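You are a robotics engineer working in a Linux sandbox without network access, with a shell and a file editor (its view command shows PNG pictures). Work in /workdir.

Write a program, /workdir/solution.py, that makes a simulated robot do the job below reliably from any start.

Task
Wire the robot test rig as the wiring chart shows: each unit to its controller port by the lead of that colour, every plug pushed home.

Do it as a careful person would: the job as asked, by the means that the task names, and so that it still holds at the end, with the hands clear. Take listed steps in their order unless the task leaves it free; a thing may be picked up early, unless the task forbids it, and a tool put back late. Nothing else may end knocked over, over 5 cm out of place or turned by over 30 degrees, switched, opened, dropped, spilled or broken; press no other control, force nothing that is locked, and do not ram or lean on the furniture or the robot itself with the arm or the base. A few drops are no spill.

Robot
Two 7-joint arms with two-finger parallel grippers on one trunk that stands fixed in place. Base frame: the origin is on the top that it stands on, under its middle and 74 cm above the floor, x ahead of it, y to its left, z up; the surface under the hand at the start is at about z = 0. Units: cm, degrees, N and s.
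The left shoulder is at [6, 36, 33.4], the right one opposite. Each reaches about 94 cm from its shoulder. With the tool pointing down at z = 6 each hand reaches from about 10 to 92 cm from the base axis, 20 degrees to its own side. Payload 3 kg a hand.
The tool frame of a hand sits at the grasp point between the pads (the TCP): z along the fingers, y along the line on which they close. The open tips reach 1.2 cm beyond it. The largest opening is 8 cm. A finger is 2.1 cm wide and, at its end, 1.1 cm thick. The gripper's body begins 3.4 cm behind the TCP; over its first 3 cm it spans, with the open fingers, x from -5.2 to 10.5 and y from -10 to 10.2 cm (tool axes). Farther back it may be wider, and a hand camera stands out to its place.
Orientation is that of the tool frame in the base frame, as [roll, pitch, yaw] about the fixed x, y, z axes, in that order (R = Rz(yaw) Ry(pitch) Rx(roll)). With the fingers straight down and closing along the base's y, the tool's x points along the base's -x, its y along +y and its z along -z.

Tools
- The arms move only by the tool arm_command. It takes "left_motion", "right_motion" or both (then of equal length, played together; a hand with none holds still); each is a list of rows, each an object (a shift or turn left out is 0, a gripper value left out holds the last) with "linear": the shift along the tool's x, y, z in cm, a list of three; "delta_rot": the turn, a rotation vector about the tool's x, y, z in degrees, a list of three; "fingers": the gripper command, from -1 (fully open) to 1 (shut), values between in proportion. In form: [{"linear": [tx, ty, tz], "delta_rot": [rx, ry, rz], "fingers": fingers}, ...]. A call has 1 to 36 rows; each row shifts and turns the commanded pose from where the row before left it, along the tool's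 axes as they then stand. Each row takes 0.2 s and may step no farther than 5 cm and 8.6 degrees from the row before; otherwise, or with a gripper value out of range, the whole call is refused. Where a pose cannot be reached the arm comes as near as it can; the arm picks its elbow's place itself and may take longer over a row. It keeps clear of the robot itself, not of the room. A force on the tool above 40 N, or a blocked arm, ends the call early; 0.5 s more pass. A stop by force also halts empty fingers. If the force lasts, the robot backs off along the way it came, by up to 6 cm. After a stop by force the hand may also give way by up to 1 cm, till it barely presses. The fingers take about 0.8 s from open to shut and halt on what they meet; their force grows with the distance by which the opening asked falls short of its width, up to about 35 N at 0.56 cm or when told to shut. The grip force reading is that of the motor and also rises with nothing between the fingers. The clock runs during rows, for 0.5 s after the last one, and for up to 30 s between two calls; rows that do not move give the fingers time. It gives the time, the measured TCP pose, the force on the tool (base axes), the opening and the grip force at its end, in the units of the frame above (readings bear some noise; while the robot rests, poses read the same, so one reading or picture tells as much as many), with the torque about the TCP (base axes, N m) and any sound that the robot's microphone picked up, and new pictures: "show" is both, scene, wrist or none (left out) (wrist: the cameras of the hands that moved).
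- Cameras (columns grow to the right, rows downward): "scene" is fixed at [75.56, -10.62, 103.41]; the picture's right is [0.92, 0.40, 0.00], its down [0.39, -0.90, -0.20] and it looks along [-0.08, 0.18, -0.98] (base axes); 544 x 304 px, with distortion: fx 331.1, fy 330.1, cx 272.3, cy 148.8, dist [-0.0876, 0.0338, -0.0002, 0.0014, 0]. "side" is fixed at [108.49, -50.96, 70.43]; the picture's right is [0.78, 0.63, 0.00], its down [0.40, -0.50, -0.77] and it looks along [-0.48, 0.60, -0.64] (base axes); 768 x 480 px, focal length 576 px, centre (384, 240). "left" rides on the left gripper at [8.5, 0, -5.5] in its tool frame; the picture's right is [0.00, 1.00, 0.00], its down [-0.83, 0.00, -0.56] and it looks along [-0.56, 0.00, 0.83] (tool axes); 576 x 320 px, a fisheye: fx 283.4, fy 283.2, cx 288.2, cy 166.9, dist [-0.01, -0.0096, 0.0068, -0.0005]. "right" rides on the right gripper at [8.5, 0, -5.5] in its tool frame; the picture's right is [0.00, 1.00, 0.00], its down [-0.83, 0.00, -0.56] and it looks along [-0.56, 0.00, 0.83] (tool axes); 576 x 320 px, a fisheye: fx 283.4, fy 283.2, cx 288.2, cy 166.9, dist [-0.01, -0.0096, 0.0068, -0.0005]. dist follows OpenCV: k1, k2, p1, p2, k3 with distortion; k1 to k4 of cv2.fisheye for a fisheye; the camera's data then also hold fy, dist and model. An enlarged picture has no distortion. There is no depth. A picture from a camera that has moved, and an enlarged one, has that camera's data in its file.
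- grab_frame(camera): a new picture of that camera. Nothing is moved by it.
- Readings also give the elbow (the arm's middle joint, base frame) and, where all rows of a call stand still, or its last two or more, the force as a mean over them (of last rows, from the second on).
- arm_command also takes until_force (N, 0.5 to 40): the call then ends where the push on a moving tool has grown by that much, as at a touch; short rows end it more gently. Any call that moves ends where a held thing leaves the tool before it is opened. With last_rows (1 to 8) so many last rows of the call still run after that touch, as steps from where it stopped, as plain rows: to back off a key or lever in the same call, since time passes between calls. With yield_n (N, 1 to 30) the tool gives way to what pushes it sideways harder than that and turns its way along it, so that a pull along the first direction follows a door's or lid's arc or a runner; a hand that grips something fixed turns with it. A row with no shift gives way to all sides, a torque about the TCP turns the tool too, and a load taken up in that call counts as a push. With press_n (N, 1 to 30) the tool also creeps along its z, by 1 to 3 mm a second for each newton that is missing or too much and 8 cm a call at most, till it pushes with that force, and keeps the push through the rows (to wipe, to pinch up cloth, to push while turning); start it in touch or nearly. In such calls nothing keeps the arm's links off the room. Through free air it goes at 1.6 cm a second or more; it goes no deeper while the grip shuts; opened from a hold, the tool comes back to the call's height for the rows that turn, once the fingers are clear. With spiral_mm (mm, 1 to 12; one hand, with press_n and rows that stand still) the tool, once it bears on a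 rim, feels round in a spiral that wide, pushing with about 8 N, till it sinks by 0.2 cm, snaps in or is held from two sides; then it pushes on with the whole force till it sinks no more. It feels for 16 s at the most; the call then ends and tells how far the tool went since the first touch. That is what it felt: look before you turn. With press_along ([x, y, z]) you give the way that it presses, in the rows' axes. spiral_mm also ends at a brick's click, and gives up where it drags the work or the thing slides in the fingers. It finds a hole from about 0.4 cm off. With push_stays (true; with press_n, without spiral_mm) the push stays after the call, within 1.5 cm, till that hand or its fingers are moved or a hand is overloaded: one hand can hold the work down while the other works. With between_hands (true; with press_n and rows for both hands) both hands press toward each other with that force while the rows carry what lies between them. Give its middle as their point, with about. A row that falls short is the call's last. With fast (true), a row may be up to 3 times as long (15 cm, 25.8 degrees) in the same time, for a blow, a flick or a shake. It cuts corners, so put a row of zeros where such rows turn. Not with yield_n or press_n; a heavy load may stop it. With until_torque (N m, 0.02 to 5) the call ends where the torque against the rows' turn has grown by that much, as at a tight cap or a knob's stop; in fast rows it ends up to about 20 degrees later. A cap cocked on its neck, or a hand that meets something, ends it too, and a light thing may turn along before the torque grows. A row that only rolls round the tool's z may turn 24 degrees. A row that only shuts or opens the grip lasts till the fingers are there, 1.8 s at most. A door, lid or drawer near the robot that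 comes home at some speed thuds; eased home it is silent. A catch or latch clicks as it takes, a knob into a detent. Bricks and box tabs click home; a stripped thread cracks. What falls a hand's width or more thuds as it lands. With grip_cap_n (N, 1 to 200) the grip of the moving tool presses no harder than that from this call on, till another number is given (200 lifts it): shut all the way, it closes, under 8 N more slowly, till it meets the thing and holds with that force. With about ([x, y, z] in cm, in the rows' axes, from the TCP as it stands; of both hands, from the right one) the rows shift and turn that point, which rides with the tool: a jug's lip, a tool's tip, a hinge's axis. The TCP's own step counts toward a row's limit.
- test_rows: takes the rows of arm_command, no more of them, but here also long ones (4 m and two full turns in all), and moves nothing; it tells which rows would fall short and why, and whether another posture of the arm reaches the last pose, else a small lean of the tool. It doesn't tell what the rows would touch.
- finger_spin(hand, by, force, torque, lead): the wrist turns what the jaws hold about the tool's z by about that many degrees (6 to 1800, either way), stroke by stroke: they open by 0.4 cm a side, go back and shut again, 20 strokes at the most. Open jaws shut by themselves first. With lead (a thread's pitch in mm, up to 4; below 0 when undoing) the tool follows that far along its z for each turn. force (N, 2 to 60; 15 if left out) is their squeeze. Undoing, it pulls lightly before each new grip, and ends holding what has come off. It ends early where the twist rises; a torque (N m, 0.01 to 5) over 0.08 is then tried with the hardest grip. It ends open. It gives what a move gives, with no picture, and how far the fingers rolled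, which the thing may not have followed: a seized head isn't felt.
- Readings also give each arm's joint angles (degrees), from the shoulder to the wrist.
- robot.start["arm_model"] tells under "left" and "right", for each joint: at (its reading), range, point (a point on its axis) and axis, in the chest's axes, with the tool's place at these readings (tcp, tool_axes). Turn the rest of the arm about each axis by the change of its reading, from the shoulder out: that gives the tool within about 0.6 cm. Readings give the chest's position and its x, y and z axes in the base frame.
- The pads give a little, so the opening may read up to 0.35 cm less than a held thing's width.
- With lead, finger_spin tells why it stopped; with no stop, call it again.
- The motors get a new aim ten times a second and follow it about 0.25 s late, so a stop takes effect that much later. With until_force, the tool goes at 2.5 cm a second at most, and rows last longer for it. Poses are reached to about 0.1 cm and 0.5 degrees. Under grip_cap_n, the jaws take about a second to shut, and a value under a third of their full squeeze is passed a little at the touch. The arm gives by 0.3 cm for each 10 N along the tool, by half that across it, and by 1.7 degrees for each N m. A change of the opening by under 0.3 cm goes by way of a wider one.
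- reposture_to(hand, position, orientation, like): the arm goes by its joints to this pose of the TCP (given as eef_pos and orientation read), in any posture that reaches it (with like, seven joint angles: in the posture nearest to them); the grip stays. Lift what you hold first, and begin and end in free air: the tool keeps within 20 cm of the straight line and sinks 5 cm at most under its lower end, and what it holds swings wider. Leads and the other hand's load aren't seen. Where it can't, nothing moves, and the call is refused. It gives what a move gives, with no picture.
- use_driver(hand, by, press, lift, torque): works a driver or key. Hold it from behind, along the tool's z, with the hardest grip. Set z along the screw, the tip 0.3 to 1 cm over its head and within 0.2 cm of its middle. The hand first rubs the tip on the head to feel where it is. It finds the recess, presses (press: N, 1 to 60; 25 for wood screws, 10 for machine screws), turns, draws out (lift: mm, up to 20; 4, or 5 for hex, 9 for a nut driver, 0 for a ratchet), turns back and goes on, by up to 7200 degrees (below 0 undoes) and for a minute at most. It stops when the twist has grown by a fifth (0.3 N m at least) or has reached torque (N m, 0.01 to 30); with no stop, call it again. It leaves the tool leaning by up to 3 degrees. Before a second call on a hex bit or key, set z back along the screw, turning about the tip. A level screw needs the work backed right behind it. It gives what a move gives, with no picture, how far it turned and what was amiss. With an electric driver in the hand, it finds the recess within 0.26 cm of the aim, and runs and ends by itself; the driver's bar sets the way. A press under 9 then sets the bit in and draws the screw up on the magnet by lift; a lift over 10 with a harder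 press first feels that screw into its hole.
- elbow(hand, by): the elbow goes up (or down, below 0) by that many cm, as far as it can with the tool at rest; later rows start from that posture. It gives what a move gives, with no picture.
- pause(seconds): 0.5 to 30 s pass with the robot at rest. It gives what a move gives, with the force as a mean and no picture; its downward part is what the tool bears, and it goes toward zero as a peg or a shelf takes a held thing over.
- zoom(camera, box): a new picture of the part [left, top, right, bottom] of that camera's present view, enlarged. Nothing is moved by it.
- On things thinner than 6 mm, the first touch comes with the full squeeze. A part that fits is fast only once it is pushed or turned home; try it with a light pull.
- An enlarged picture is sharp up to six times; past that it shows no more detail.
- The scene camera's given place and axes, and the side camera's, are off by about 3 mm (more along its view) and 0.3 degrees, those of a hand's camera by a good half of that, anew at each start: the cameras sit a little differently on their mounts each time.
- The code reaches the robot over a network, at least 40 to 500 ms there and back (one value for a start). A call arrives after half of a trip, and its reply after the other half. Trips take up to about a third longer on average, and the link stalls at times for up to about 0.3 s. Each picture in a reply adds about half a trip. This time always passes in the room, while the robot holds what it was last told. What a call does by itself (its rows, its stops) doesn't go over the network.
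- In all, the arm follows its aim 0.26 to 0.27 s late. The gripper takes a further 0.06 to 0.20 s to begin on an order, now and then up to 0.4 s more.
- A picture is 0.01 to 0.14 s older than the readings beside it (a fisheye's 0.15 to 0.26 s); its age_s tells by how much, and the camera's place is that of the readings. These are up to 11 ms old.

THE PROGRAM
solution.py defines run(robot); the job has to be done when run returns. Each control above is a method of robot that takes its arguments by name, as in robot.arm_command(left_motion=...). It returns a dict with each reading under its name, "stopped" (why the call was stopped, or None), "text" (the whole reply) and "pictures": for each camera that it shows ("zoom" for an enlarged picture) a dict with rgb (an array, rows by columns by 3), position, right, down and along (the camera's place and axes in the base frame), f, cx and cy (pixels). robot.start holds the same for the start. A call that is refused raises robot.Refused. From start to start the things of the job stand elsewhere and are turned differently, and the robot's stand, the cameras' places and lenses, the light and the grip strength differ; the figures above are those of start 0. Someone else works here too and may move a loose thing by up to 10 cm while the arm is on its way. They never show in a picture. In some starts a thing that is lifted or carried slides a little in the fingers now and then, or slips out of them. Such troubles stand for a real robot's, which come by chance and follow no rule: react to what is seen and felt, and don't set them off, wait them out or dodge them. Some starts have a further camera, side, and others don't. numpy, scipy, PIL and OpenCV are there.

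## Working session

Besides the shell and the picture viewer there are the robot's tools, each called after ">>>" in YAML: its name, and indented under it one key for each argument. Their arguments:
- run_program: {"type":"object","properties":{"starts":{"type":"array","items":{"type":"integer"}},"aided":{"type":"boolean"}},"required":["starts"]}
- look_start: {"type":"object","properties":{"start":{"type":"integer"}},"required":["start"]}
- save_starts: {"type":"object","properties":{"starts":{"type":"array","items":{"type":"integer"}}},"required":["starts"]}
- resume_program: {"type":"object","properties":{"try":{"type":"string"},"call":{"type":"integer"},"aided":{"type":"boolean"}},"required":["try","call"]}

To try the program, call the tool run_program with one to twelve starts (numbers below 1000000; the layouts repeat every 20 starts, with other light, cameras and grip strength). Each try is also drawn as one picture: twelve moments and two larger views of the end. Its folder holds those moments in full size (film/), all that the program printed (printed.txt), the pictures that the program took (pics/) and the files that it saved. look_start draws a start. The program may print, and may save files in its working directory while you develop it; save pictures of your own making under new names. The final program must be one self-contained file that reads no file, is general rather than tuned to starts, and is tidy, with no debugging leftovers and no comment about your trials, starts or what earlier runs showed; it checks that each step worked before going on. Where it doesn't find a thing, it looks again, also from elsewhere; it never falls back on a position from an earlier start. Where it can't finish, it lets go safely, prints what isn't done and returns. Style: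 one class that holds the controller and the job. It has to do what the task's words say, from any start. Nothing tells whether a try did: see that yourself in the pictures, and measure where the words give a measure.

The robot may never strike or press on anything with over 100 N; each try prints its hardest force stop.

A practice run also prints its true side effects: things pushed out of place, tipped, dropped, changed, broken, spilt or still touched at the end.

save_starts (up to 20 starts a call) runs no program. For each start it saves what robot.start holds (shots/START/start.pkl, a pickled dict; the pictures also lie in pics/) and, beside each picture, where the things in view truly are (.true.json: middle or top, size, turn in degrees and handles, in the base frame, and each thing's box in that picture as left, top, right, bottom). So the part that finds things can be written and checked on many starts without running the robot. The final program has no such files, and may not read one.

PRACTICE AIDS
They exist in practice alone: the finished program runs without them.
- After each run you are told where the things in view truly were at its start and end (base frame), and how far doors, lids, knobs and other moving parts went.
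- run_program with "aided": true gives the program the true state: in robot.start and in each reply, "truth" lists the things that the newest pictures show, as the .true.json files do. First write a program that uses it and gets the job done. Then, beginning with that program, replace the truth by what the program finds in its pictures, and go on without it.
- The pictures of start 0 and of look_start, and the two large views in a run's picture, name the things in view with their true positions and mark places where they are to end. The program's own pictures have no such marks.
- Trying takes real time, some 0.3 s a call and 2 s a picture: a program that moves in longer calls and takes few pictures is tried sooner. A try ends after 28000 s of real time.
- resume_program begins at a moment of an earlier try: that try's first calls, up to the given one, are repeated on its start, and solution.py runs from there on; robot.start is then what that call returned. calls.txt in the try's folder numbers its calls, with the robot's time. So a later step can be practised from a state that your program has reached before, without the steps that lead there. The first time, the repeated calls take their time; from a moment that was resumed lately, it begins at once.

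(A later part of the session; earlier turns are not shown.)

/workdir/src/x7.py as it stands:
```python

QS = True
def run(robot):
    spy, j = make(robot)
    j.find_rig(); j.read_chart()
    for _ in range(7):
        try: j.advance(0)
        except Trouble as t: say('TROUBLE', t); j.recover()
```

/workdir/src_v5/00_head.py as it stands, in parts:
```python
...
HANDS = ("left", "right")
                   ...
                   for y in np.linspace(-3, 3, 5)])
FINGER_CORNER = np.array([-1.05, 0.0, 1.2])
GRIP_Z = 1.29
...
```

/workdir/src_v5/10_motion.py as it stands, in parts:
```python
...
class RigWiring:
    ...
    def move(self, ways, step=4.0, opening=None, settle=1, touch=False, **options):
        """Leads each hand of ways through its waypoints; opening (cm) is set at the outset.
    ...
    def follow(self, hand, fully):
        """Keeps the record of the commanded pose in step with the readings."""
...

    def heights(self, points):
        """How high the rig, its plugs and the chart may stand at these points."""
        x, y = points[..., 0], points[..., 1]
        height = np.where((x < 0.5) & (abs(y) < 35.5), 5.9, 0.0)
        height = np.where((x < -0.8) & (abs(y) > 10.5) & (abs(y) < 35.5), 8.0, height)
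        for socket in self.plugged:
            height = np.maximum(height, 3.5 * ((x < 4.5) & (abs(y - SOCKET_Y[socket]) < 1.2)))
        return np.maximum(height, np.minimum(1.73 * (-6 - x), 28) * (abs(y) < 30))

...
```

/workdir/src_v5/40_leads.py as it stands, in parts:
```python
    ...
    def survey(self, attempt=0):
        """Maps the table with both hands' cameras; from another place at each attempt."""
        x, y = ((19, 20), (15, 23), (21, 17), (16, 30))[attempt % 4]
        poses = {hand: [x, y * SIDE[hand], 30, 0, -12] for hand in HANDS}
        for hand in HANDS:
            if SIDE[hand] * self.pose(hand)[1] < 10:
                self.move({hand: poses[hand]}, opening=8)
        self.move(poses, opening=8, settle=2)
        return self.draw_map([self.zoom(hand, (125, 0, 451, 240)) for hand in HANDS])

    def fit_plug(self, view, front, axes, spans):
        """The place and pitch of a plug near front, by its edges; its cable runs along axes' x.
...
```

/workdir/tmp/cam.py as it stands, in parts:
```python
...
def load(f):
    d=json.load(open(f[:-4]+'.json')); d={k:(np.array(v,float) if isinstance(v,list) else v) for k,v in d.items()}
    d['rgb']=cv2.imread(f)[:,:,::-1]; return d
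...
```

```bash
cd /workdir; python3 - <<'E'
import re
for s in (150,):
    for l in open(f'runs/018_start{s}/log.txt'):
        if ' l' in l and 'q[' in l:
            m=re.search(r' l(\d+) (\[.*?\]).*?q(\[.*?\]) el(\[.*?\])',l)
            if m: print(l.split()[0], m.group(1), m.group(2), m.group(3), m.group(4), 'STOP' if 'STOP' in l else '')
        elif l.startswith(('==','TROUBLE','note')): print(l.strip()[:100])
E
```

```text
#1 27 [61.97 27.91 29.95 -0.1  -4.8 ] [ 108  -38  -89  119  -44   64 -142] [20 52 58] 
#4 8 [ 8.09 18.07 25.01 -0.05  0.2 ] [  77  -45  -72  143  -48   64 -143] [ 9 58 57] 
#7 6 [ 5.02 22.22 13.14 28.05 -0.2 ] [  80  -35  -93  151  -58   42 -117] [11 56 59] 
#10 7 [ 4.04 18.    9.93 -0.05 11.9 ] [  97  -43 -102  145  -55   56 -140] [17 58 55] 
#13 7 [  4.98  13.74  12.98 -28.05   0.  ] [  93  -45  -94  150  -66   50 -156] [15 58 56] 
#17 10 [ 5.95 -0.08 26.97  0.16 24.8 ] [ 118  -35  -88  123  -21   82 -136] [22 48 60] 
#19 6 [ 5.92  4.92 26.94  0.06 24.9 ] [ 109  -37  -85  126  -24   83 -139] [20 50 59] 
#21 7 [ 19.    19.93  30.06  -0.24 -11.8 ] [  87  -40  -80  129  -51   57 -147] [13 56 58] 
#22 17 [ 19.    19.92  30.05  -0.24 -11.9 ] [  87  -40  -80  129  -51   57 -147] [13 56 59] 
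== yellow [  9.43 -17.85  10.41] [  8.44 -12.11  10.07]
note SHIFT layout  2.2
note SHIFT left 20.0 [ 17.42 -30.91 -35.  ]
#26 12 [ 28.76 -12.98  13.24  59.46  -0.1 ] [ 164  -64 -117   82  -59   70  -66] [37 37 44] 
#28 3 [ 28.64 -13.34   7.27  59.56   0.3 ] [ 163  -73 -116   81  -68   68  -64] [38 38 39] 
#29 4 [ 28.56 -13.4    3.06  59.46   0.1 ] [ 164  -80 -114   79  -74   68  -63] [39 38 36] 
#30 5 [ 28.54 -13.43   1.7   59.46   0.1 ] [ 164  -82 -114   78  -76   68  -63] [39 38 35] 
#31 6 [ 28.55 -13.42   1.37  59.46   0.1 ] [ 164  -82 -114   78  -76   68  -63] [39 38 34] 
#32 2 [ 28.55 -13.42   1.37  59.46   0.1 ] [ 164  -82 -114   78  -76   68  -63] [39 38 34] 
#33 36 [ 18.09 -23.5   12.89 -35.14   0.2 ] [ 164  -90  -90   91  -89   90 -140] [39 37 34] 
TROUBLE the arm fell short
#34 2 [ 18.09 -23.48  12.9  -35.04   0.1 ] [ 164  -90  -90   91  -89   90 -140] [39 37 34] 
#35 12 [ 18.28 -23.32   9.16 -34.54   0.  ] [ 164  -93  -92   90  -93   88 -140] [39 37 31] 
#36 2 [ 18.33 -23.3    9.12 -34.44  -0.1 ] [ 164  -93  -92   90  -93   88 -140] [39 37 31] 
#37 5 [ 18.28 -23.24  13.05 -34.54   0.  ] [ 164  -85  -94   91  -85   86 -140] [39 37 36] 
#38 13 [ 19.1   20.08  29.96   0.06 -11.9 ] [  98  -81  -73  126  -81   90 -134] [18 65 41] 
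#39 17 [ 19.11  19.99  29.97   0.06 -11.9 ] [  98  -81  -73  126  -81   90 -134] [18 65 41] 
== yellow [ 22.06  -7.94 -85.24] [ 12.69  -6.66 -76.05]
#42 8 [  4.05  42.1   30.06  -0.14 -10.2 ] [  56  -82  -68  139  -72   88 -163] [-5 66 41] 
#57 9 [ 19.01  20.01  29.98   0.06 -12.1 ] [  94  -69  -76  126  -73   79 -136] [16 64 47] 
== yellow second 5 [ 21.96  -7.81 -83.84]
#60 8 [  4.01  41.96  29.99  -0.14 -10.3 ] [  56  -82  -68  139  -72   88 -162] [-5 66 41] 
#76 9 [ 19.11  20.02  29.97  -0.24 -12.1 ] [  95  -68  -76  126  -73   79 -136] [16 64 47] 
== white [ 4.34 -6.71 13.58]
note SHIFT layout  3.2
note SHIFT left 20.5 [ 19.41  16.03 158.56]
#80 13 [23.22 -0.09 13.14 72.96 -0.2 ] [ 136  -64 -106  108  -69   68  -50] [33 51 45] 
#82 3 [23.02 -0.52  7.18 72.96 -0.1 ] [ 139  -69 -111  107  -74   65  -48] [34 50 42] 
#83 4 [23.03 -0.37  3.02 72.96 -0.2 ] [ 141  -72 -115  106  -77   62  -48] [35 50 40] 
#84 3 [23.06 -0.55  3.15 72.96 -0.2 ] [ 141  -72 -115  106  -77   62  -48] [35 50 40] 
#85 6 [23.07 -0.6   1.67 72.96 -0.1 ] [ 142  -73 -116  105  -78   61  -48] [35 50 39] 
#86 5 [23.08 -0.59  1.32 72.96 -0.2 ] [ 142  -73 -116  105  -79   61  -47] [35 49 39] 
#87 2 [23.08 -0.59  1.32 72.96 -0.2 ] [ 142  -73 -116  105  -79   61  -47] [35 49 39] 
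#88 36 [ 19.41  16.01   3.29 158.76  -0.1 ] [ 123  -56 -122  121  -70   48   25] [27 56 47] 
#89 1 [ 19.41  16.01   3.3  158.76  -0.1 ] [ 123  -56 -122  121  -70   48   25] [27 56 47] 
#90 4 [ 19.36  16.02   2.16 158.76  -0.1 ] [ 124  -57 -124  120  -71   48   25] [28 56 47] 
#91 2 [ 19.36  16.02   2.16 158.76  -0.1 ] [ 124  -57 -124  120  -71   48   25] [28 56 47] 
#92 8 [ 19.41  16.11  11.06 158.76  -0.1 ] [ 116  -50 -112  124  -62   54   21] [24 56 51] 
#93 24 [ 18.93  20.07  30.    -0.04 -12.1 ] [  93  -63  -77  127  -69   74 -138] [15 63 49] 
== white [ 25.31  -2.13 103.59] [ 20.64  -2.58 110.89]
#97 18 [ 20.42  -2.05  13.37 110.86   0.  ] [ 139  -52 -112  114  -59   59  -12] [31 48 50] 
#99 4 [ 20.04  -1.23   7.49 108.26  17.  ] [ 132  -62 -116  120  -69   38  -16] [31 53 45] 
#100 4 [ 20.03  -1.26   3.34 108.26  17.  ] [ 135  -65 -122  118  -73   35  -14] [33 52 43] 
#101 6 [ 19.98  -1.24   1.94 108.26  17.  ] [ 136  -66 -123  117  -74   34  -14] [33 53 42] 
#102 6 [ 20.05  -1.25   1.53 108.26  17.  ] [ 137  -66 -123  116  -75   34  -14] [33 52 42] 
#103 2 [ 20.    -1.34   1.52 107.86  17.2 ] [ 137  -66 -124  116  -75   34  -14] [33 52 42] 
#104 20 [ 6.24 15.04  4.64 -0.04 16.8 ] [ 106  -66 -108  135  -70   71 -130] [22 62 44] 
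#106 3 [ 3.65 15.    3.61 -0.04 16.8 ] [ 104  -66 -109  139  -72   70 -128] [21 63 44] 
#107 2 [ 1.67 14.95  3.7  -0.14 16.3 ] [ 102  -65 -108  143  -73   68 -127] [20 63 45] STOP
#108 11 [ 1.67 14.95  3.7  -0.14 16.4 ] [ 102  -65 -108  143  -73   68 -127] [20 63 45] STOP
#109 2 [ 1.67 14.94  3.69 -0.04 16.2 ] [ 102  -64 -108  143  -73   68 -127] [20 63 45] 
#110 7 [ 2.57 14.9  11.08 -0.04 16.2 ] [  96  -61  -96  144  -63   74 -130] [17 63 48] 
#111 17 [ 19.02  19.98  30.02  -0.34 -11.8 ] [  92  -60  -78  127  -67   72 -139] [15 62 51] 
== white second 4 [ 24.88  -1.31 101.94]
#115 17 [ 24.83  -0.91  13.31 101.96  -0.2 ] [ 144  -54 -116  105  -57   61  -27] [33 47 49] 
#117 4 [ 24.48  -0.01   7.64 101.16  17.2 ] [ 135  -64 -117  111  -62   42  -31] [32 52 44] 
#118 4 [ 24.59   0.04   3.32 101.16  17.2 ] [ 138  -68 -122  109  -65   39  -31] [34 52 42] 
#119 5 [ 24.57  -0.04   1.96 101.16  17.2 ] [ 139  -69 -123  108  -66   38  -30] [34 51 41] 
#120 6 [ 24.54  -0.     1.58 101.16  17.2 ] [ 139  -69 -123  108  -66   38  -30] [34 51 40] 
#121 2 [ 24.54  -0.     1.58 101.16  17.1 ] [ 139  -69 -123  108  -66   38  -30] [34 51 40] 
#122 19 [ 6.2  -5.08  4.64 -0.14 16.9 ] [ 136  -70 -109  124  -65   69 -112] [34 52 42] 
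#124 3 [ 3.7  -5.09  3.81 -0.24 17.1 ] [ 135  -70 -110  128  -67   67 -110] [33 52 42] 
#125 2 [ 1.56 -5.15  3.78 -0.04 16.2 ] [ 134  -69 -110  132  -69   65 -107] [33 53 43] STOP
#126 12 [ 1.56 -5.15  3.78 -0.04 16.3 ] [ 134  -69 -110  132  -69   65 -107] [33 53 43] STOP
#127 2 [ 1.56 -5.15  3.78 -0.04 16.3 ] [ 134  -69 -110  132  -69   65 -107] [33 53 43] 
#128 7 [ 2.42 -5.12 10.98  0.06 16.3 ] [ 129  -65 -100  133  -60   71 -109] [31 53 45] 
#129 10 [ 18.91  19.95  30.1   -0.04 -12.1 ] [  93  -63  -77  127  -69   74 -138] [15 63 50] 
#130 17 [ 18.99  19.93  30.02   0.06 -12.1 ] [  93  -63  -77  127  -69   74 -137] [16 63 49] 
== red [10.4   5.09  0.16] [10.5  10.9  -0.04]
note SHIFT layout  12.0
note SHIFT left 20.0 [ 21.57 -32.77 -35.  ]
#134 10 [30.25  6.81 13.2  45.76 -0.1 ] [ 137  -66 -109   96  -67   70  -89] [33 51 44] 
#136 3 [30.07  6.39  7.29 45.76  0.  ] [ 139  -70 -113   95  -71   66  -88] [34 50 41] 
#137 4 [29.94  6.42  3.11 45.76  0.  ] [ 140  -73 -117   94  -73   63  -88] [35 50 39] 
#138 6 [29.91  6.42  1.69 45.76  0.  ] [ 141  -75 -118   93  -74   62  -87] [35 50 38] 
#139 5 [29.92  6.43  1.34 45.76  0.  ] [ 141  -75 -118   93  -74   62  -87] [35 50 37] 
#140 2 [29.92  6.43  1.34 45.76  0.  ] [ 141  -75 -118   93  -74   62  -87] [35 50 37] 
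#141 36 [ 22.51 -20.86  16.91 -35.04  -0.1 ] [ 164  -81  -93   85  -81   88 -147] [39 37 38] 
TROUBLE the arm fell short
#142 2 [ 22.53 -20.87  16.86 -35.04  -0.2 ] [ 164  -81  -93   85  -81   87 -147] [39 37 38] 
#143 16 [ 22.72 -20.9    8.38 -35.04  -0.3 ] [ 164  -96  -90   85  -96   89 -147] [38 37 30] STOP
#144 2 [ 22.76 -20.91   8.45 -35.04  -0.3 ] [ 164  -95  -91   84  -95   89 -147] [39 37 31] 
#145 5 [ 22.67 -20.93  12.39 -35.04  -0.4 ] [ 164  -86  -94   85  -86   86 -147] [39 37 35] 
```

```bash
cd /workdir; python3 - <<'E'
import re, numpy as np
for s in (150,147,146,149):
    for h in 'lr':
        Q=[];E=[]
        for l in open(f'runs/018_start{s}/log.txt'):
            m=re.search(rf' {h}(\d+) (\[.*?\]).*?q(\[.*?\]) el(\[.*?\])',l)
            if m:
                Q.append([int(x) for x in m.group(3)[1:-1].split()]);E.append([int(x) for x in m.group(4)[1:-1].split()])
        Q=np.array(Q);E=np.array(E)
        print(s,h,'first',Q[0],'min',Q.min(0),'max',Q.max(0),'el min',E.min(0),'max',E.max(0))
E
grep -n '^#14[1-5]' runs/018_start150/log.txt | cut -c1-400; python3 - <<'E'
import pickle,glob
for f in sorted(glob.glob('/workdir/shots/*/start.pkl'))[:20]:
    d=pickle.load(open(f,'rb'))
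    print(f.split('/')[-2], d['left_joint angles'], d['right_joint angles'])
print(d['arm_model'])
E
```

```text
150 l first [ 108  -38  -89  119  -44   64 -142] min [  56  -96 -124   78  -96   34 -163] max [164 -35 -68 151 -21  90  25] el min [-5 37 30] max [39 66 60]
150 r first [  12    9   10  114   -4   54 -155] min [  -8  -22  -35   82  -22   24 -209] max [ 42  56  41 146  15  57 -52] el min [  1 -41  45] max [ 34 -19  66]
147 l first [   6    3    3  122   -1   51 -171] min [ -90  -17   -6   62  -85    8 -178] max [ 37  71 107 162  14  76  91] el min [ 5 16 39] max [37 62 66]
147 r first [   7    9   16  114   -6   54 -154] min [  -5  -32  -38  114  -19   24 -206] max [  26    9   21  157    6   54 -126] el min [ -5 -41  63] max [ 18 -30  66]
146 l first [   4    3    5  121   -1   51 -171] min [ -21  -12  -25   96  -21   22 -209] max [ 23  49  42 142  22  53  29] el min [ 6 29 48] max [35 39 66]
146 r first [   9    9   14  114   -5   53 -155] min [ -23  -11  -24   65  -22   20 -209] max [ 37  64  40 144  26  82  43] el min [  7 -39  40] max [ 36 -17  66]
149 l first [   6    2    2  122   -1   51 -171] min [ -82   -6  -10   71  -54   17 -201] max [ 29  65  91 147  13  81  24] el min [11 23 42] max [37 56 66]
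149 r first [   7    9   16  114   -5   53 -155] min [  -5  -12  -24  100  -16   35 -209] max [  23   30   23  139    1   54 -110] el min [  6 -40  57] max [ 26 -25  66]
178:#141 t=412 l36 [ 22.51 -20.86  16.91 -35.04  -0.1 ] err[ -7.41 -27.28  15.6 ] F[-0.3, 0.0, -0.5] w0.31 q[ 164  -81  -93   85  -81   88 -147] el[39 37 38] {'until_force': 5} 
180:#142 t=414 l2 [ 22.53 -20.87  16.86 -35.04  -0.2 ] err[ 0.02 -0.01 -0.05] F[0.4, -0.6, -0.2] w0.31 q[ 164  -81  -93   85  -81   87 -147] el[39 37 38] {'until_force': 5} 
181:#143 t=418 l16 [ 22.72 -20.9    8.38 -35.04  -0.3 ] err[ 0.2  -0.04 -8.52] F[0.3, 1.1, -0.6] w0.31 q[ 164  -96  -90   85  -96   89 -147] el[38 37 30] {'until_force': 5} STOP row 11 (left hand): the arm was blocked (upper arm on something outside)
182:#144 t=419 l2 [ 22.76 -20.91   8.45 -35.04  -0.3 ] err[ 0.04 -0.01  0.07] F[-1.0, 1.0, 0.5] w2.34 q[ 164  -95  -91   84  -95   89 -147] el[39 37 31]  
183:#145 t=422 l5 [ 22.67 -20.93  12.39 -35.04  -0.4 ] err[-0.06 -0.03  3.99] F[0.1, 1.0, 0.3] w2.34 q[ 164  -86  -94   85  -86   86 -147] el[39 37 35] {'until_force': 5} 
0 [-11.8, -3.0, 31.9, 128.1, 2.0, 54.5, 18.9] [6.8, -13.4, 5.7, 137.2, 1.6, 56.2, 11.5]
1 [7.6, 2.9, 4.1, 119.2, -0.2, 57.9, 11.8] [1.9, -16.0, 4.2, 138.9, 1.4, 57.1, 5.2]
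10 [-12.2, -19.9, -0.7, 136.0, -0.3, 63.9, -12.8] [31.1, 24.6, 4.3, 88.6, -1.9, 66.7, 35.7]
11 [-11.6, -2.4, 32.2, 127.4, 1.5, 54.6, 19.7] [7.7, 5.3, 4.4, 107.8, -0.4, 66.9, 12.3]
12 [3.5, 0.0, 3.6, 113.2, 0.0, 66.8, 7.2] [-16.2, -17.5, 26.9, 144.8, 10.0, 51.4, 3.3]
13 [-7.0, -24.1, 22.1, 140.9, 10.0, 62.0, 8.6] [5.6, -18.7, 6.4, 135.8, 2.3, 62.8, 10.6]
14 [3.1, 5.7, 3.6, 118.8, -0.4, 55.5, 6.9] [11.4, 6.3, 4.5, 111.6, -0.6, 62.1, 16.1]
15 [-2.4, -24.1, 15.4, 142.3, 7.1, 61.3, 8.3] [17.1, -2.4, 5.6, 128.9, 0.3, 53.4, 22.6]
16 [-3.7, -16.3, 0.7, 139.1, 0.2, 57.2, -3.2] [18.7, 3.5, 4.9, 110.7, -0.3, 65.8, 23.7]
17 [6.0, 6.6, 6.0, 119.7, -0.8, 53.8, 12.4] [7.2, -0.3, 4.7, 118.1, 0.0, 62.2, 11.8]
18 [2.7, -1.6, 0.3, 115.9, 0.0, 65.7, 2.9] [10.3, 15.8, 4.5, 105.7, -1.4, 58.5, 15.4]
19 [-5.1, -30.9, -0.1, 147.5, 0.0, 63.3, -5.2] [31.5, 6.1, 4.7, 108.1, -0.5, 65.8, 36.4]
2 [4.8, -3.5, 6.6, 117.9, 0.4, 65.5, 11.3] [13.9, 0.5, 4.7, 124.2, -0.1, 55.3, 18.6]
3 [6.3, -9.4, 5.1, 135.3, 1.0, 54.1, 10.8] [12.9, 11.7, 5.5, 101.1, -1.2, 67.2, 18.7]
4 [2.1, 2.4, 3.9, 111.1, -0.2, 66.6, 6.0] [-20.4, -15.2, 38.2, 137.5, 11.4, 55.1, 10.2]
5 [8.6, 5.5, 5.6, 114.4, -0.6, 60.1, 14.5] [5.9, 5.0, 4.5, 117.8, -0.5, 57.2, 10.6]
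6 [11.0, 5.0, 4.7, 106.4, -0.4, 68.6, 15.9] [4.6, 0.2, 2.2, 120.4, 0.0, 59.4, 6.9]
7 [2.9, -14.0, 4.2, 129.0, 1.1, 65.0, 6.5] [5.1, 2.0, 5.0, 117.6, -0.2, 60.4, 10.2]
8 [12.0, -4.1, 5.0, 122.8, 0.4, 61.2, 16.9] [10.4, -6.2, 5.5, 130.7, 0.7, 55.4, 15.5]
9 [-5.8, -32.3, -0.4, 144.0, -0.2, 68.3, -6.0] [15.5, 20.3, 5.2, 95.3, -2.0, 64.5, 21.3]
{'left': {'at': [-5.76, -32.28, -0.36, 143.97, -0.21, 68.32, -5.99], 'range': [[-164.0, 164.0], [-99.0, 99.0], [-164.0, 164.0], [6.0, 174.0], [-164.0, 164.0], [-33.0, 179.0], [-209.0, 119.0]], 'point': [[6.0, 36.0, 0.0], [6.0, 36.0, 0.0], [-10.79, 34.3, 26.72], [-3.86, 35.06, 31.12], [34.66, 39.13, 24.6], [34.66, 39.13, 24.6], [43.41, 40.05, 13.9]], 'axis': [[0.0, 0.0, -1.0], [-0.1004, 0.9949, 0.0], [0.5314, 0.0536, -0.8454], [-0.1057, 0.9944, -0.0034], [-0.9242, -0.097, 0.3695], [-0.1044, 0.9945, 0.0], [0.0, 0.0, 1.0]], 'slides': [False, False, False, False, False, False, False], 'tcp': [43.41, 40.05, 3.9], 'tool_axes': [[-1.0, 0.0, 0.0], [0.0, 1.0, 0.0], [0.0, 0.0, -1.0]]}, 'right': {'at': [15.55, 20.27, 5.17, 95.29, -1.98, 64.52, 21.25], 'range': [[-164.0, 164.0], [-99.0, 99.0], [-164.0, 164.0], [6.0, 174.0], [-164.0, 164.0], [-33.0, 179.0], [-209.0, 119.0]], 'point': [[6.0, -36.0, 0.0], [6.0, -36.0, 0.0], [16.55, -33.07, 29.65], [23.77, -30.28, 26.8], [59.49, -16.7, 17.73], [59.49, -16.7, 17.73], [67.69, -13.51, 7.03]], 'axis': [[0.0, 0.0, 1.0], [-0.268, 0.9634, 0.0], [0.3337, 0.0928, 0.9381], [-0.3484, 0.9368, 0.0312], [0.8414, 0.3273, -0.4301], [-0.3625, 0.932, 0.0], [0.0001, 0.0, -1.0]], 'slides': [False, False, False, False, False, False, False], 'tcp': [67.69, -13.51, -2.97], 'tool_axes': [[-1.0, 0.0, -0.0001], [0.0, 1.0, 0.0], [0.0001, 0.0, -1.0]]}}
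```

```bash
cd /workdir; python3 - <<'E'
import re, numpy as np
for s in (147,146,149,150):
    print('start',s)
    L=open(f'runs/018_start{s}/log.txt').read().split('\n')
    for i,l in enumerate(L):
        if ' l' in l and ' r' in l and 'q[' in l:
            ms=re.findall(r' ([lr])(\d+) (\[.*?\]).*?q(\[.*?\]) el(\[.*?\])',l)
            if len(ms)==2 and ('-12.' in ms[0][2][-8:] or '-11.' in ms[0][2][-8:]): print(l.split()[0], *[f'{m[0]} {m[3]} {m[4]}' for m in ms])
E
python3 - <<'E'
import re
for s in (147,149):
    print(s)
    for l in open(f'/workdir/runs/018_start{s}/log.txt'):
        m=re.search(r' l(\d+) (\[.*?\]).*?q(\[.*?\]) el(\[.*?\])',l)
        if m and int(m.group(4)[1:-1].split()[2])<50: print(l.split()[0], m.group(1), m.group(2), m.group(3), m.group(4), 'STOP' if 'STOP' in l else '')
E
```

```text
start 147
#20 l [   8   -9    8  138   -3   40 -161] [ 9 34 66] r [  22   -7   -1  135   -7   41 -154] [ 10 -35  66]
#36 l [  20   -9   -4  138   -6   40 -159] [ 9 35 66] r [  24   -7   -3  135   -7   41 -154] [ 10 -34  66]
#55 l [ -33  -14   49  138   11   41 -172] [ 7 30 65] r [  25   -7   -4  135   -8   41 -154] [ 10 -35  66]
#75 l [ -82   40  106  133  -53   59 -127] [17 53 59] r [  26   -8   -5  135   -8   41 -154] [ 10 -35  66]
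#91 l [ -85   34  107  134  -47   54 -131] [16 51 61] r [  26   -7   -5  134   -7   42 -154] [ 10 -34  66]
#111 l [ -80   45  105  133  -57   62 -125] [17 55 57] r [  26   -7   -4  135   -7   41 -154] [ 10 -35  66]
#132 l [ -78   51  105  133  -62   68 -122] [19 57 55] r [  26   -7   -5  135   -7   41 -154] [ 10 -35  66]
start 146
#20 l [  13    8    5  116   -6   44 -157] [18 32 64] r [   5    6    8  119   -5   43 -164] [ 18 -34  64]
#37 l [   8    9   11  116   -7   45 -157] [18 33 63] r [  11    6    2  118   -4   44 -165] [ 18 -34  64]
#56 l [  -4   10   24  116  -11   45 -154] [19 33 63] r [  12    6    1  119   -4   43 -165] [ 17 -33  64]
#76 l [ -21   12   41  115  -16   46 -151] [19 35 63] r [  13    6    1  119   -4   44 -164] [ 18 -33  64]
#92 l [  14    8    4  116   -6   44 -157] [18 32 63] r [  12    6    1  119   -4   44 -165] [ 17 -33  64]
#112 l [  15    8    3  116   -6   44 -158] [18 32 63] r [  -5    7   18  119   -7   44 -163] [ 18 -35  64]
#132 l [  16    8    2  116   -6   44 -158] [18 32 64] r [ -23    8   37  119  -11   44 -160] [ 18 -36  64]
start 149
#20 l [  -4    4    3  123    0   42 -181] [16 36 64] r [  22   19    9  101  -12   50 -142] [ 22 -28  61]
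#36 l [  -3    4    2  123    0   42 -181] [16 36 64] r [  22   19    9  102  -12   50 -142] [ 22 -28  60]
#56 l [ -31    4   30  122   -3   42 -179] [16 38 64] r [  22   19    8  102  -12   50 -143] [ 22 -28  61]
#78 l [ -66    9   66  122  -12   43 -172] [16 41 64] r [  23   19    8  100  -11   51 -142] [ 22 -28  60]
#94 l [ -53    6   53  123   -7   42 -176] [16 39 65] r [  23   18    8  102  -12   50 -143] [ 22 -28  61]
#115 l [ -81   29   86  120  -39   51 -155] [17 50 61] r [  23   19    8  101  -11   50 -143] [ 22 -28  61]
#136 l [ -81   43   91  119  -53   59 -147] [17 56 57] r [  23   18    8  102  -11   50 -143] [ 22 -28  61]
start 150
#22 l [  87  -40  -80  129  -51   57 -147] [13 56 59] r [  29   11    4  112  -10   48 -141] [ 18 -29  63]
#39 l [  98  -81  -73  126  -81   90 -134] [18 65 41] r [  29   11    4  112  -10   47 -141] [ 18 -28  63]
#57 l [  94  -69  -76  126  -73   79 -136] [16 64 47] r [   8   13   26  111  -16   48 -137] [ 20 -31  63]
#76 l [  95  -68  -76  126  -73   79 -136] [16 64 47] r [  -6   15   41  111  -22   49 -133] [ 21 -32  62]
#93 l [  93  -63  -77  127  -69   74 -138] [15 63 49] r [  19   12   15  112  -13   48 -139] [ 19 -29  63]
#111 l [  92  -60  -78  127  -67   72 -139] [15 62 51] r [  18   12   16  111  -13   48 -139] [ 19 -29  63]
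#130 l [  93  -63  -77  127  -69   74 -137] [16 63 49] r [  20   12   13  111  -12   48 -139] [ 19 -29  63]
147
#24 13 [ 27.03 -16.87  13.54  25.57  -0.1 ] [  32   54   15   67  -14   61 -106] [30 18 46] 
#26 3 [ 26.58 -17.11   7.22  25.47   0.  ] [  33   59   14   66  -15   56 -106] [31 17 42] 
#27 4 [ 26.63 -17.09   3.17  25.47   0.  ] [  33   64   14   64  -16   54 -106] [32 17 40] 
#28 6 [ 26.59 -17.16   1.63  25.47  -0.1 ] [  34   66   14   62  -16   53 -106] [32 17 39] 
#29 5 [ 26.6  -17.15   1.26  25.47   0.  ] [  34   66   14   62  -16   53 -106] [32 16 39] 
#30 2 [ 26.59 -17.14   1.25  25.57   0.  ] [  34   66   14   62  -16   53 -106] [32 16 39] 
#62 4 [24.06 -4.14  3.4  95.07 16.9 ] [ -4  53  38 105 -35  25 -34] [35 33 47] 
#63 6 [24.01 -4.24  1.84 95.07 16.9 ] [ -3  55  37 104 -36  24 -34] [36 32 46] 
#64 5 [24.   -4.21  1.59 95.07 16.9 ] [ -3  55  36 104 -36  24 -34] [36 33 46] 
#65 2 [24.   -4.22  1.66 94.87 17.2 ] [ -3  55  36 105 -36  23 -34] [36 33 46] 
#66 19 [ 6.24 -5.14  4.6   0.17 17.  ] [ -14   56   58  117  -46   54 -108] [35 36 47] 
#68 3 [ 4.04 -5.05  3.95  0.17 17.  ] [ -14   56   59  120  -48   52 -105] [35 36 47] 
#69 3 [ 4.18 -5.11  3.94  0.17 17.  ] [ -14   57   59  120  -48   52 -105] [36 36 47] 
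#70 2 [ 1.92 -5.    4.02  0.97 16.3 ] [ -14   54   59  124  -49   48 -102] [35 36 48] STOP
#71 11 [ 1.92 -5.01  4.02  1.07 16.2 ] [ -14   54   59  124  -49   49 -102] [35 36 48] STOP
#72 2 [ 1.92 -5.01  4.02  1.07 16.2 ] [ -14   54   59  124  -49   49 -102] [35 36 48] 
#81 3 [28.01  9.82  7.33 47.97  0.1 ] [-24  52  52 105 -53  51 -78] [34 42 49] 
#82 4 [28.11  9.65  3.04 47.97  0.1 ] [-21  56  48 103 -56  48 -77] [36 41 46] 
#83 5 [28.01  9.68  1.69 47.87  0.1 ] [-20  58  46 103 -57  47 -76] [36 40 46] 
#84 6 [27.99  9.74  1.28 47.97  0.1 ] [-20  58  46 102 -57  47 -76] [36 41 45] 
#85 2 [27.98  9.74  1.28 47.97 -0.1 ] [-20  58  46 103 -58  46 -76] [36 41 45] 
#98 4 [ 17.78  -6.12   3.29 103.57  17.  ] [ -1  48  36 115 -46  18 -10] [34 32 49] 
#99 5 [ 17.88  -6.13   1.98 103.57  17.  ] [  0  50  34 114 -47  16 -10] [34 31 49] 
#100 6 [ 17.82  -6.05   1.48 103.57  17.  ] [  0  50  34 113 -47  16 -10] [35 31 48] 
#101 2 [ 17.84  -6.06   1.64 103.57  17.  ] [  0  50  34 113 -47  16 -10] [34 31 48] 
#102 2 [ 17.81  -6.11   1.69 103.67  16.7 ] [  0  50  35 113 -47  17 -10] [35 31 48] 
#103 20 [ 6.18  5.06  4.66  0.17 17.  ] [ -33   56   64  130  -54   54 -110] [34 45 48] 
#105 3 [ 3.84  5.09  3.88  0.17 17.  ] [ -33   55   63  133  -56   52 -107] [34 45 48] 
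#106 2 [ 1.83  5.16  3.8   0.17 16.3 ] [ -33   54   63  136  -57   49 -105] [33 45 49] STOP
#107 12 [ 1.83  5.16  3.8   0.37 16.2 ] [ -33   54   63  136  -57   50 -104] [33 45 49] STOP
#108 2 [ 1.83  5.16  3.8   0.37 16.2 ] [ -33   54   63  136  -57   50 -104] [33 45 49] 
#117 4 [ 23.57  -5.28   7.6  100.77  16.8 ] [-13  55  50 106 -50  32 -18] [36 36 47] 
#118 4 [ 23.87  -5.19   3.29 101.07  16.9 ] [-10  59  45 104 -52  28 -17] [37 35 45] 
#119 3 [ 23.68  -5.16   3.38 101.07  16.9 ] [-10  58  45 104 -52  28 -17] [37 35 45] 
#120 6 [ 23.71  -5.     1.96 101.07  16.9 ] [ -9  60  44 103 -53  27 -16] [37 35 44] 
#121 6 [ 23.64  -5.16   1.55 101.07  16.9 ] [ -8  60  43 103 -53  27 -16] [37 35 44] 
#122 2 [ 23.64  -5.17   1.55 101.07  16.9 ] [ -8  60  43 103 -53  27 -16] [37 35 44] 
#123 19 [  6.16 -14.98   4.81  -0.03  17.  ] [  -3   70   64  100  -53   64 -101] [37 30 41] 
#125 3 [  3.74 -14.96   3.87  -0.03  17.3 ] [ -4  70  64 103 -55  62 -98] [37 30 41] 
#126 3 [  3.75 -14.96   3.69  -0.03  17.3 ] [ -4  71  64 103 -55  62 -98] [37 30 41] 
#127 2 [  1.76 -14.96   3.73   0.07  16.6 ] [ -4  69  64 107 -56  60 -96] [37 31 41] STOP
#128 12 [  1.76 -14.96   3.73   0.07  16.7 ] [ -4  69  64 106 -56  60 -96] [37 31 41] STOP
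#129 2 [  1.76 -14.96   3.73   0.07  16.6 ] [ -4  69  64 106 -56  60 -96] [37 31 41] 
#130 7 [  2.52 -14.94  11.07   0.07  16.6 ] [ -7  64  70 108 -50  65 -97] [36 32 45] 
#142 9 [ 20.98  31.77  13.26 -25.23   0.  ] [ -76   61   81  130  -72   66 -158] [21 61 48] 
#144 3 [ 20.68  31.85   7.38 -25.23   0.2 ] [ -72   64   73  129  -78   61 -155] [22 62 45] 
#145 4 [ 20.49  31.94   3.07 -25.13  -0.2 ] [ -69   67   67  127  -84   58 -154] [24 62 43] 
#146 5 [ 20.44  32.07   1.81 -25.13  -0.2 ] [ -69   67   66  127  -85   58 -153] [24 61 42] 
#147 7 [ 20.53  31.98   1.23 -25.13  -0.2 ] [ -68   68   65  126  -85   57 -153] [24 61 42] 
#148 2 [ 20.51  32.01   1.34 -25.13  -0.2 ] [ -68   68   65  126  -85   57 -153] [25 62 42] 
#149 2 [ 20.51  32.01   1.34 -25.13  -0.2 ] [ -68   68   65  126  -85   57 -153] [25 62 42] 
#151 20 [  19.51   -3.52    3.3  -154.93   -0.1 ] [  0  49  39 106 -46  41  90] [34 31 49] 
#152 4 [  19.49   -3.42    2.26 -154.93   -0.1 ] [  1  50  38 106 -46  40  91] [34 31 49] 
#153 2 [  19.48   -3.43    2.23 -154.93   -0.1 ] [  1  50  38 106 -46  40  91] [34 31 49] 
149
#24 15 [ 28.15 -10.64  13.43  88.64   0.1 ] [ 23  48   1  76  -1  56 -68] [32 24 49] 
#26 3 [ 27.95 -11.15   7.3   88.84  -0.1 ] [ 23  54   1  75  -1  52 -67] [34 24 45] 
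#27 4 [ 28.1  -11.14   3.02  88.84  -0.1 ] [ 23  59   1  72  -2  49 -67] [35 23 43] 
#28 5 [ 28.12 -10.99   1.76  88.84  -0.1 ] [ 23  60   1  72  -2  48 -67] [35 24 42] 
#29 6 [ 28.17 -11.06   1.32  88.84  -0.1 ] [ 23  61   1  71  -2  48 -67] [35 23 42] 
#30 2 [ 28.17 -11.06   1.33  88.84  -0.1 ] [ 23  61   1  71  -2  48 -67] [35 23 42] 
#60 17 [ 24.8  -14.95  13.22 100.24   0.  ] [ 13  47  19  80 -18  55 -43] [33 27 49] 
#62 4 [ 24.64 -13.94   7.47  99.94  17.  ] [  2  51  27  92 -10  33 -53] [35 31 48] 
#63 4 [ 24.65 -13.65   3.31  99.94  17.  ] [  3  55  26  90 -11  30 -54] [36 31 46] 
#64 3 [ 24.6  -13.87   3.31  99.94  17.  ] [  3  55  26  90 -11  30 -54] [36 31 45] 
#65 5 [ 24.58 -13.96   1.99  99.94  17.  ] [  4  57  25  89 -12  30 -54] [36 31 44] 
#66 6 [ 24.62 -13.96   1.46  99.94  17.  ] [  4  58  25  88 -12  29 -54] [36 31 44] 
#67 2 [ 24.71 -13.9    1.62  99.94  17.  ] [  4  58  25  88 -12  29 -54] [37 31 44] 
#68 2 [ 24.7  -13.91   1.61  99.44  17.  ] [  4  58  25  88 -12  30 -54] [36 31 44] 
#69 19 [  6.21 -22.77   4.61   0.14  16.7 ] [   1   56   45   96  -32   58 -123] [36 30 46] 
#71 3 [  3.16 -22.88   3.75  -0.26  16.8 ] [   0   54   46  102  -32   55 -121] [35 30 47] 
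#72 3 [  3.25 -22.84   3.75  -0.26  16.8 ] [   0   54   46  102  -32   55 -121] [35 30 47] 
#73 2 [  1.63 -22.83   3.8    0.04  16.2 ] [   0   53   46  106  -33   52 -119] [35 30 48] STOP
#74 11 [  1.63 -22.83   3.8    0.04  16.2 ] [   0   53   46  106  -33   52 -119] [35 30 48] STOP
#75 2 [  1.63 -22.85   3.8    0.24  16.2 ] [   0   53   46  105  -33   52 -118] [35 30 48] 
#84 3 [23.75 -6.    7.32 54.44 -0.2 ] [ -9  51  36  92 -37  49 -83] [35 36 48] 
#85 4 [23.87 -5.99  3.02 54.44 -0.2 ] [ -7  56  34  90 -39  46 -83] [36 35 45] 
#86 5 [23.9  -6.03  1.78 54.44 -0.2 ] [ -6  57  33  90 -40  46 -82] [37 35 45] 
#87 6 [23.84 -6.    1.3  54.44 -0.2 ] [ -6  57  32  90 -40  45 -82] [37 35 45] 
#88 2 [23.84 -6.    1.31 54.44 -0.2 ] [ -6  57  32  90 -40  45 -82] [37 35 45] 
#103 5 [ 19.41   0.39   2.   106.24  17.  ] [-20  48  33 114 -25  19 -48] [34 41 49] 
#104 6 [ 19.43   0.31   1.55 106.24  17.  ] [-20  49  33 113 -25  19 -48] [34 41 49] 
#105 2 [ 19.43   0.32   1.56 106.24  17.  ] [-20  49  33 113 -25  19 -48] [34 41 49] 
#121 4 [ 25.26   1.3    7.52 100.84  16.9 ] [-30  54  47 101 -35  36 -50] [34 45 47] 
#122 4 [ 25.27   1.02   3.26 100.84  16.9 ] [-27  59  43  99 -36  33 -50] [35 45 45] 
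#123 3 [ 25.07   1.17   3.38 100.84  16.9 ] [-27  58  43  99 -36  33 -50] [35 44 45] 
#124 6 [ 25.21   1.2    1.82 100.84  16.9 ] [-26  60  42  98 -37  32 -50] [36 45 44] 
#125 4 [ 25.18   1.18   1.51 100.84  16.9 ] [-26  60  42  98 -37  32 -50] [36 45 44] 
#126 2 [ 25.18   1.18   1.51 100.84  16.9 ] [-26  60  42  98 -37  32 -50] [36 45 44] 
#127 19 [ 6.31 -5.3   4.68  0.14 17.2 ] [ -34   58   61  116  -50   61 -123] [34 46 47] 
#129 3 [ 3.44 -5.21  3.63  0.24 17.2 ] [ -35   58   61  122  -52   58 -120] [34 47 47] 
#130 3 [ 3.52 -5.15  3.52  0.14 17.2 ] [ -35   58   61  121  -53   58 -120] [34 47 47] 
#131 2 [ 1.56 -5.14  3.67  0.54 16.  ] [ -36   55   61  126  -54   55 -118] [33 47 48] STOP
#132 11 [ 1.56 -5.14  3.67  0.54 16.  ] [ -36   55   61  126  -54   55 -118] [33 47 48] STOP
#133 2 [ 1.55 -5.14  3.67  0.54 16.  ] [ -36   55   61  126  -54   55 -118] [33 47 48] 
#140 15 [29.37 20.26 13.24 88.34  0.  ] [-41  54  52  90 -47  60 -68] [32 50 48] 
#142 3 [29.44 19.87  7.41 88.94  0.  ] [-38  58  48  88 -49  56 -66] [34 50 45] 
#143 4 [29.39 19.89  3.19 88.94  0.  ] [-37  63  46  87 -52  54 -65] [34 50 43] 
#144 3 [29.31 19.79  3.04 88.94  0.  ] [-37  63  46  87 -52  54 -65] [34 50 43] 
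#145 5 [29.28 19.65  1.64 88.94  0.  ] [-36  64  44  86 -53  52 -65] [35 49 42] 
#146 5 [29.32 19.65  1.2  88.94  0.  ] [-36  65  44  86 -53  52 -65] [34 49 42] 
#147 2 [29.3  19.65  1.34 88.94  0.  ] [-36  64  44  86 -53  52 -65] [35 49 42] 
#148 2 [29.3  19.65  1.32 88.44  0.  ] [-36  65  44  86 -53  52 -65] [35 49 42] 
```

```bash
cd /workdir; python3 - <<'E'
import re,glob
rows=[]
for f in sorted(glob.glob('runs/01[26]_start*/log.txt')):
    L=open(f).read().split('\n')
    for i,l in enumerate(L):
        if l.startswith('held'):
            p=float(l.split()[-1])
            nxt=[x for x in L[i+1:i+8] if x.startswith('pressed')]
            rows.append((p,f.split('/')[1],l,nxt[0] if nxt else None))
import numpy as np
P=np.array([r[0] for r in rows]);print(len(P),np.percentile(P,[1,5,25,50,75,95,99]))
for r in sorted(rows):
    if abs(r[0])>4 or (r[3] and 'False' in r[3]): print(r)
E
```

```text
298 [-7.39  -3.76  -0.4    0.4    0.9    1.775 14.036]
(-15.1, '012_start123', 'held [-1.99 -0.   -0.45] -15.1', 'pressed [-0.08  0.  ] False')
(-10.7, '012_start123', 'held [-2.54  0.   -0.72] -10.7', 'pressed [0.64 0.  ] False')
(-10.3, '012_start134', 'held [-1.66 -0.   -0.98] -10.3', 'pressed [0.23 0.  ] True')
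(-7.3, '016_start146', 'held [-1.72  0.   -1.04] -7.3', 'pressed [0.18 0.  ] True')
(-6.7, '016_start151', 'held [-1.7  -0.   -0.93] -6.7', 'pressed [0.3 0. ] True')
(-5.7, '012_start139', 'held [-1.71 -0.   -0.93] -5.7', 'pressed [0.31 0.  ] True')
(-5.5, '016_start155', 'held [-2.26  0.   -0.99] -5.5', 'pressed [0.62 0.  ] True')
(-5.3, '016_start152', 'held [-1.62  0.   -0.95] -5.3', 'pressed [0.13 0.  ] True')
(-5.2, '016_start155', 'held [-1.73  0.   -0.87] -5.2', 'pressed [0.28 0.  ] True')
(-5.1, '012_start122', 'held [-1.81 -0.   -0.89] -5.1', 'pressed [0.37 0.  ] True')
(-5.1, '012_start123', 'held [-1.82  0.   -1.15] -5.1', 'pressed [-0.06  0.  ] True')
(-4.9, '012_start137', 'held [-1.84  0.   -0.92] -4.9', 'pressed [0.36 0.  ] True')
(-4.8, '012_start134', 'held [-1.66 -0.   -1.01] -4.8', 'pressed [0.28 0.  ] True')
(-4.6, '012_start136', 'held [-1.78 -0.   -0.93] -4.6', 'pressed [0.37 0.  ] True')
(-4.1, '016_start150', 'held [-1.76  0.   -0.89] -4.1', 'pressed [0.33 0.  ] True')
(0.5, '012_start123', 'held [-2.8   0.   -0.26] 0.5', 'pressed [-0.06  0.  ] False')
(4.3, '016_start143', 'held [-1.88 -0.   -1.05] 4.3', 'pressed [0.39 0.  ] True')
(5.3, '012_start125', 'held [-1.95 -0.   -0.79] 5.3', 'pressed [0.5 0. ] True')
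(6.1, '012_start120', 'held [-2.52 -0.   -1.49] 6.1', 'pressed [1.21 0.  ] False')
(6.1, '016_start155', 'held [-1.73  0.   -0.69] 6.1', 'pressed [0.29 0.  ] True')
(7.5, '012_start123', 'held [-1.57  0.   -0.72] 7.5', 'pressed [-0.02  0.  ] False')
(9.3, '012_start123', 'held [-1.59  0.   -1.18] 9.3', 'pressed [-0.06  0.  ] True')
(14.0, '016_start146', 'held [-1.53  0.   -0.96] 14.0', 'pressed [0.11 0.  ] True')
(15.2, '016_start155', 'held [-1.77  0.   -0.86] 15.2', 'pressed [0.77 0.  ] False')
(15.6, '016_start155', 'held [-1.77  0.   -0.87] 15.6', 'pressed [0.8 0. ] False')
(15.8, '016_start155', 'held [-1.51  0.   -0.72] 15.8', 'pressed [0.83 0.  ] False')
```

```bash
cd /workdir; python3 - <<'E'
p='src/00_head.py'; s=open(p).read()
s=s.replace('''FINGER_CORNER =''','''UPRIGHT = [10, 5, 5, 120, -5, 45, -160]
FINGER_CORNER =''',1)
open(p,'w').write(s)
p='src/10_motion.py'; s=open(p).read()
s=s.replace('''    def heights(self, points):''','''    def raise_elbow(self, hand):
        """Brings an arm whose elbow has drifted outward and down back to its upright posture."""
        if abs(self.reading[hand + "_joint angles"][1]) > 30:
            with suppress(self.robot.Refused):
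                self.reading = self.robot.reposture_to(hand=hand, position=self.reading[hand + "_eef_pos"],
                                                       orientation=self.reading[hand + "_orientation"], like=UPRIGHT)
                self.follow(hand, True)

    def heights(self, points):''',1)
open(p,'w').write(s)
p='src/40_leads.py'; s=open(p).read()
s=s.replace('''        self.move(poses, opening=8, settle=2)
        return self.draw_map''','''        self.move(poses, opening=8, settle=2)
        for hand in HANDS:
            self.raise_elbow(hand)
        return self.draw_map''',1)
open(p,'w').write(s)
E
cat src/x2.py; ./build.sh dev.py x7.py
```

```text
def run(robot):
    spy, j = make(robot)
    try:
        j.run()
    except Exception:
        say(traceback.format_exc()); print(traceback.format_exc()[-300:])
    print('plugged', len(j.plugged), 'maps', NSAVE[0])
1303 solution.py
```

>>> run_program:
  starts: [150,147,149]
  aided: true

```text
start 150: the program ran to its end; ended at 448 s after 145 calls; force stops 0; side effects: none; picture: runs/019_start150/film.png
truly, at the start (base frame, cm): red lead middle [64.0, 24.8, 0.3]; red plug middle [53.0, 22.1, 0.7], turned 89.0 degrees; red plug middle [53.1, 27.9, 0.7], turned 89.0 degrees; yellow lead middle [62.3, 4.1, 0.3]; yellow plug middle [52.0, -0.6, 0.7], turned 100.0 degrees; yellow plug middle [51.0, 5.1, 0.7], turned 100.0 degrees; blue lead middle [63.3, 33.3, 0.3]; blue plug middle [51.8, 33.4, 0.7], turned 75.0 degrees; blue plug middle [53.3, 39.0, 0.7], turned 75.0 degrees; white lead middle [56.9, 15.9, 0.3]; white plug middle [46.8, 10.4, 0.7], turned 103.0 degrees; white plug middle [45.4, 16.1, 0.7], turned 103.0 degrees; green lead middle [56.2, 39.2, 0.4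]; green plug middle [45.0, 40.4, 0.7], turned 69.0 degrees; green plug middle [47.0, 45.9, 0.7], turned 69.0 degrees; purple lead middle [65.0, -7.8, 0.3]
truly, at the end (base frame, cm): red lead middle [63.2, -8.6, 0.6]; red plug middle [60.1, 2.9, 0.7], turned -2.0 degrees; red plug middle [67.9, 1.7, 0.7], turned -3.0 degrees; yellow lead middle [52.0, 4.5, 1.4]; yellow plug middle [42.3, -5.8, 2.8], turned 90.0 degrees; yellow plug middle [42.3, 15.3, 2.8], turned 89.0 degrees; blue lead middle [63.4, 33.6, 0.3]; blue plug middle [51.8, 33.4, 0.7], turned 74.0 degrees; blue plug middle [53.7, 39.5, 0.7], turned 79.0 degrees; white lead middle [52.1, 22.0, 1.5]; white plug middle [42.1, 11.9, 2.8], turned 90.0 degrees; white plug middle [42.1, 32.0, 2.8], turned 90.0 degrees; green lead middle [56.9, 41.1, 0.4]; green plug middle [45.5, 40.3, 0.7], turned 78.0 degrees; green plug middle [46.9, 46.0, 0.7], turned 77.0 degrees; purple lead middle [65.0, -7.8, 0.3]

start 147: the program ran to its end; ended at 440 s after 149 calls; force stops 0; side effects: none; picture: runs/019_start147/film.png
truly, at the start (base frame, cm): red lead middle [51.3, 5.8, 0.3]; red plug middle [40.0, 6.2, 0.7], turned 73.0 degrees; red plug middle [41.7, 11.8, 0.7], turned 73.0 degrees; yellow lead middle [53.0, -13.0, 0.3]; yellow plug middle [43.5, -18.6, 0.7], turned 101.0 degrees; yellow plug middle [41.5, -13.0, 0.7], turned 106.0 degrees; blue lead middle [58.1, 15.8, 0.3]; blue plug middle [46.9, 18.0, 0.7], turned 64.0 degrees; blue plug middle [49.4, 23.2, 0.7], turned 64.0 degrees; white lead middle [56.9, -10.5, 0.4]; white plug middle [45.7, -7.3, 0.7], turned 63.0 degrees; white plug middle [49.0, -2.4, 0.7], turned 61.0 degrees; green lead middle [50.4,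 30.6, 0.3]; green plug middle [40.2, 25.7, 0.7], turned 100.0 degrees; green plug middle [39.2, 31.4, 0.7], turned 100.0 degrees; purple lead middle [61.5, -27.1, 0.3]
truly, at the end (base frame, cm): red lead middle [51.3, 5.7, 0.3]; red plug middle [40.0, 6.2, 0.7], turned 72.0 degrees; red plug middle [41.7, 11.8, 0.7], turned 73.0 degrees; yellow lead middle [55.2, -2.1, 0.7]; yellow plug middle [61.4, -12.2, 0.7], turned -169.0 degrees; yellow plug middle [53.1, -13.4, 0.7], turned -171.0 degrees; blue lead middle [47.1, -2.8, 1.5]; blue plug middle [37.1, -13.0, 2.8], turned 90.0 degrees; blue plug middle [37.1, 7.1, 2.8], turned 90.0 degrees; white lead middle [47.2, 7.0, 1.5]; white plug middle [37.1, -3.1, 2.8], turned 90.0 degrees; white plug middle [37.1, 17.0, 2.8], turned 90.0 degrees; green lead middle [50.4, 30.6, 0.3]; green plug middle [40.2, 25.7, 0.7], turned 100.0 degrees; green plug middle [39.2, 31.4, 0.7], turned 100.0 degrees; purple lead middle [61.5, -27.1, 0.3]

start 149: the program ran to its end; ended at 482 s after 149 calls; force stops 0; side effects: none; picture: runs/019_start149/film.png
truly, at the start (base frame, cm): red lead middle [61.2, 25.8, 0.3]; red plug middle [50.9, 21.3, 0.7], turned 98.0 degrees; red plug middle [50.0, 27.1, 0.7], turned 98.0 degrees; yellow lead middle [66.9, 3.9, 0.3]; yellow plug middle [58.3, -3.5, 0.7], turned 116.0 degrees; yellow plug middle [55.8, 1.8, 0.7], turned 116.0 degrees; blue lead middle [68.2, 36.0, 0.3]; blue plug middle [58.3, 30.2, 0.7], turned 106.0 degrees; blue plug middle [56.7, 35.8, 0.7], turned 106.0 degrees; white lead middle [63.0, 12.9, 0.3]; white plug middle [51.6, 10.9, 0.7], turned 85.0 degrees; white plug middle [52.1, 16.7, 0.7], turned 85.0 degrees; green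 lead middle [59.5, 46.9, 0.3]; green plug middle [48.2, 46.8, 0.7], turned 75.0 degrees; green plug middle [49.7, 52.4, 0.7], turned 75.0 degrees; purple lead middle [68.2, -9.0, 0.3]
truly, at the end (base frame, cm): red lead middle [61.2, 25.8, 0.3]; red plug middle [50.9, 21.3, 0.7], turned 98.0 degrees; red plug middle [50.0, 27.1, 0.7], turned 98.0 degrees; yellow lead middle [57.0, 4.8, 1.3]; yellow plug middle [47.3, -5.8, 2.8], turned 90.0 degrees; yellow plug middle [47.3, 15.3, 2.8], turned 90.0 degrees; blue lead middle [66.4, 25.3, 0.4]; blue plug middle [72.2, 14.8, 0.7], turned -166.0 degrees; blue plug middle [65.6, 14.0, 0.7], turned -167.0 degrees; white lead middle [57.2, 21.9, 1.6]; white plug middle [47.1, 11.9, 2.8], turned 90.0 degrees; white plug middle [47.1, 32.0, 2.8], turned 90.0 degrees; green lead middle [59.5, 46.9, 0.3]; green plug middle [48.2, 46.8, 0.7], turned 75.0 degrees; green plug middle [49.7, 52.4, 0.7], turned 75.0 degrees; purple lead middle [68.2, -9.0, 0.3]
```

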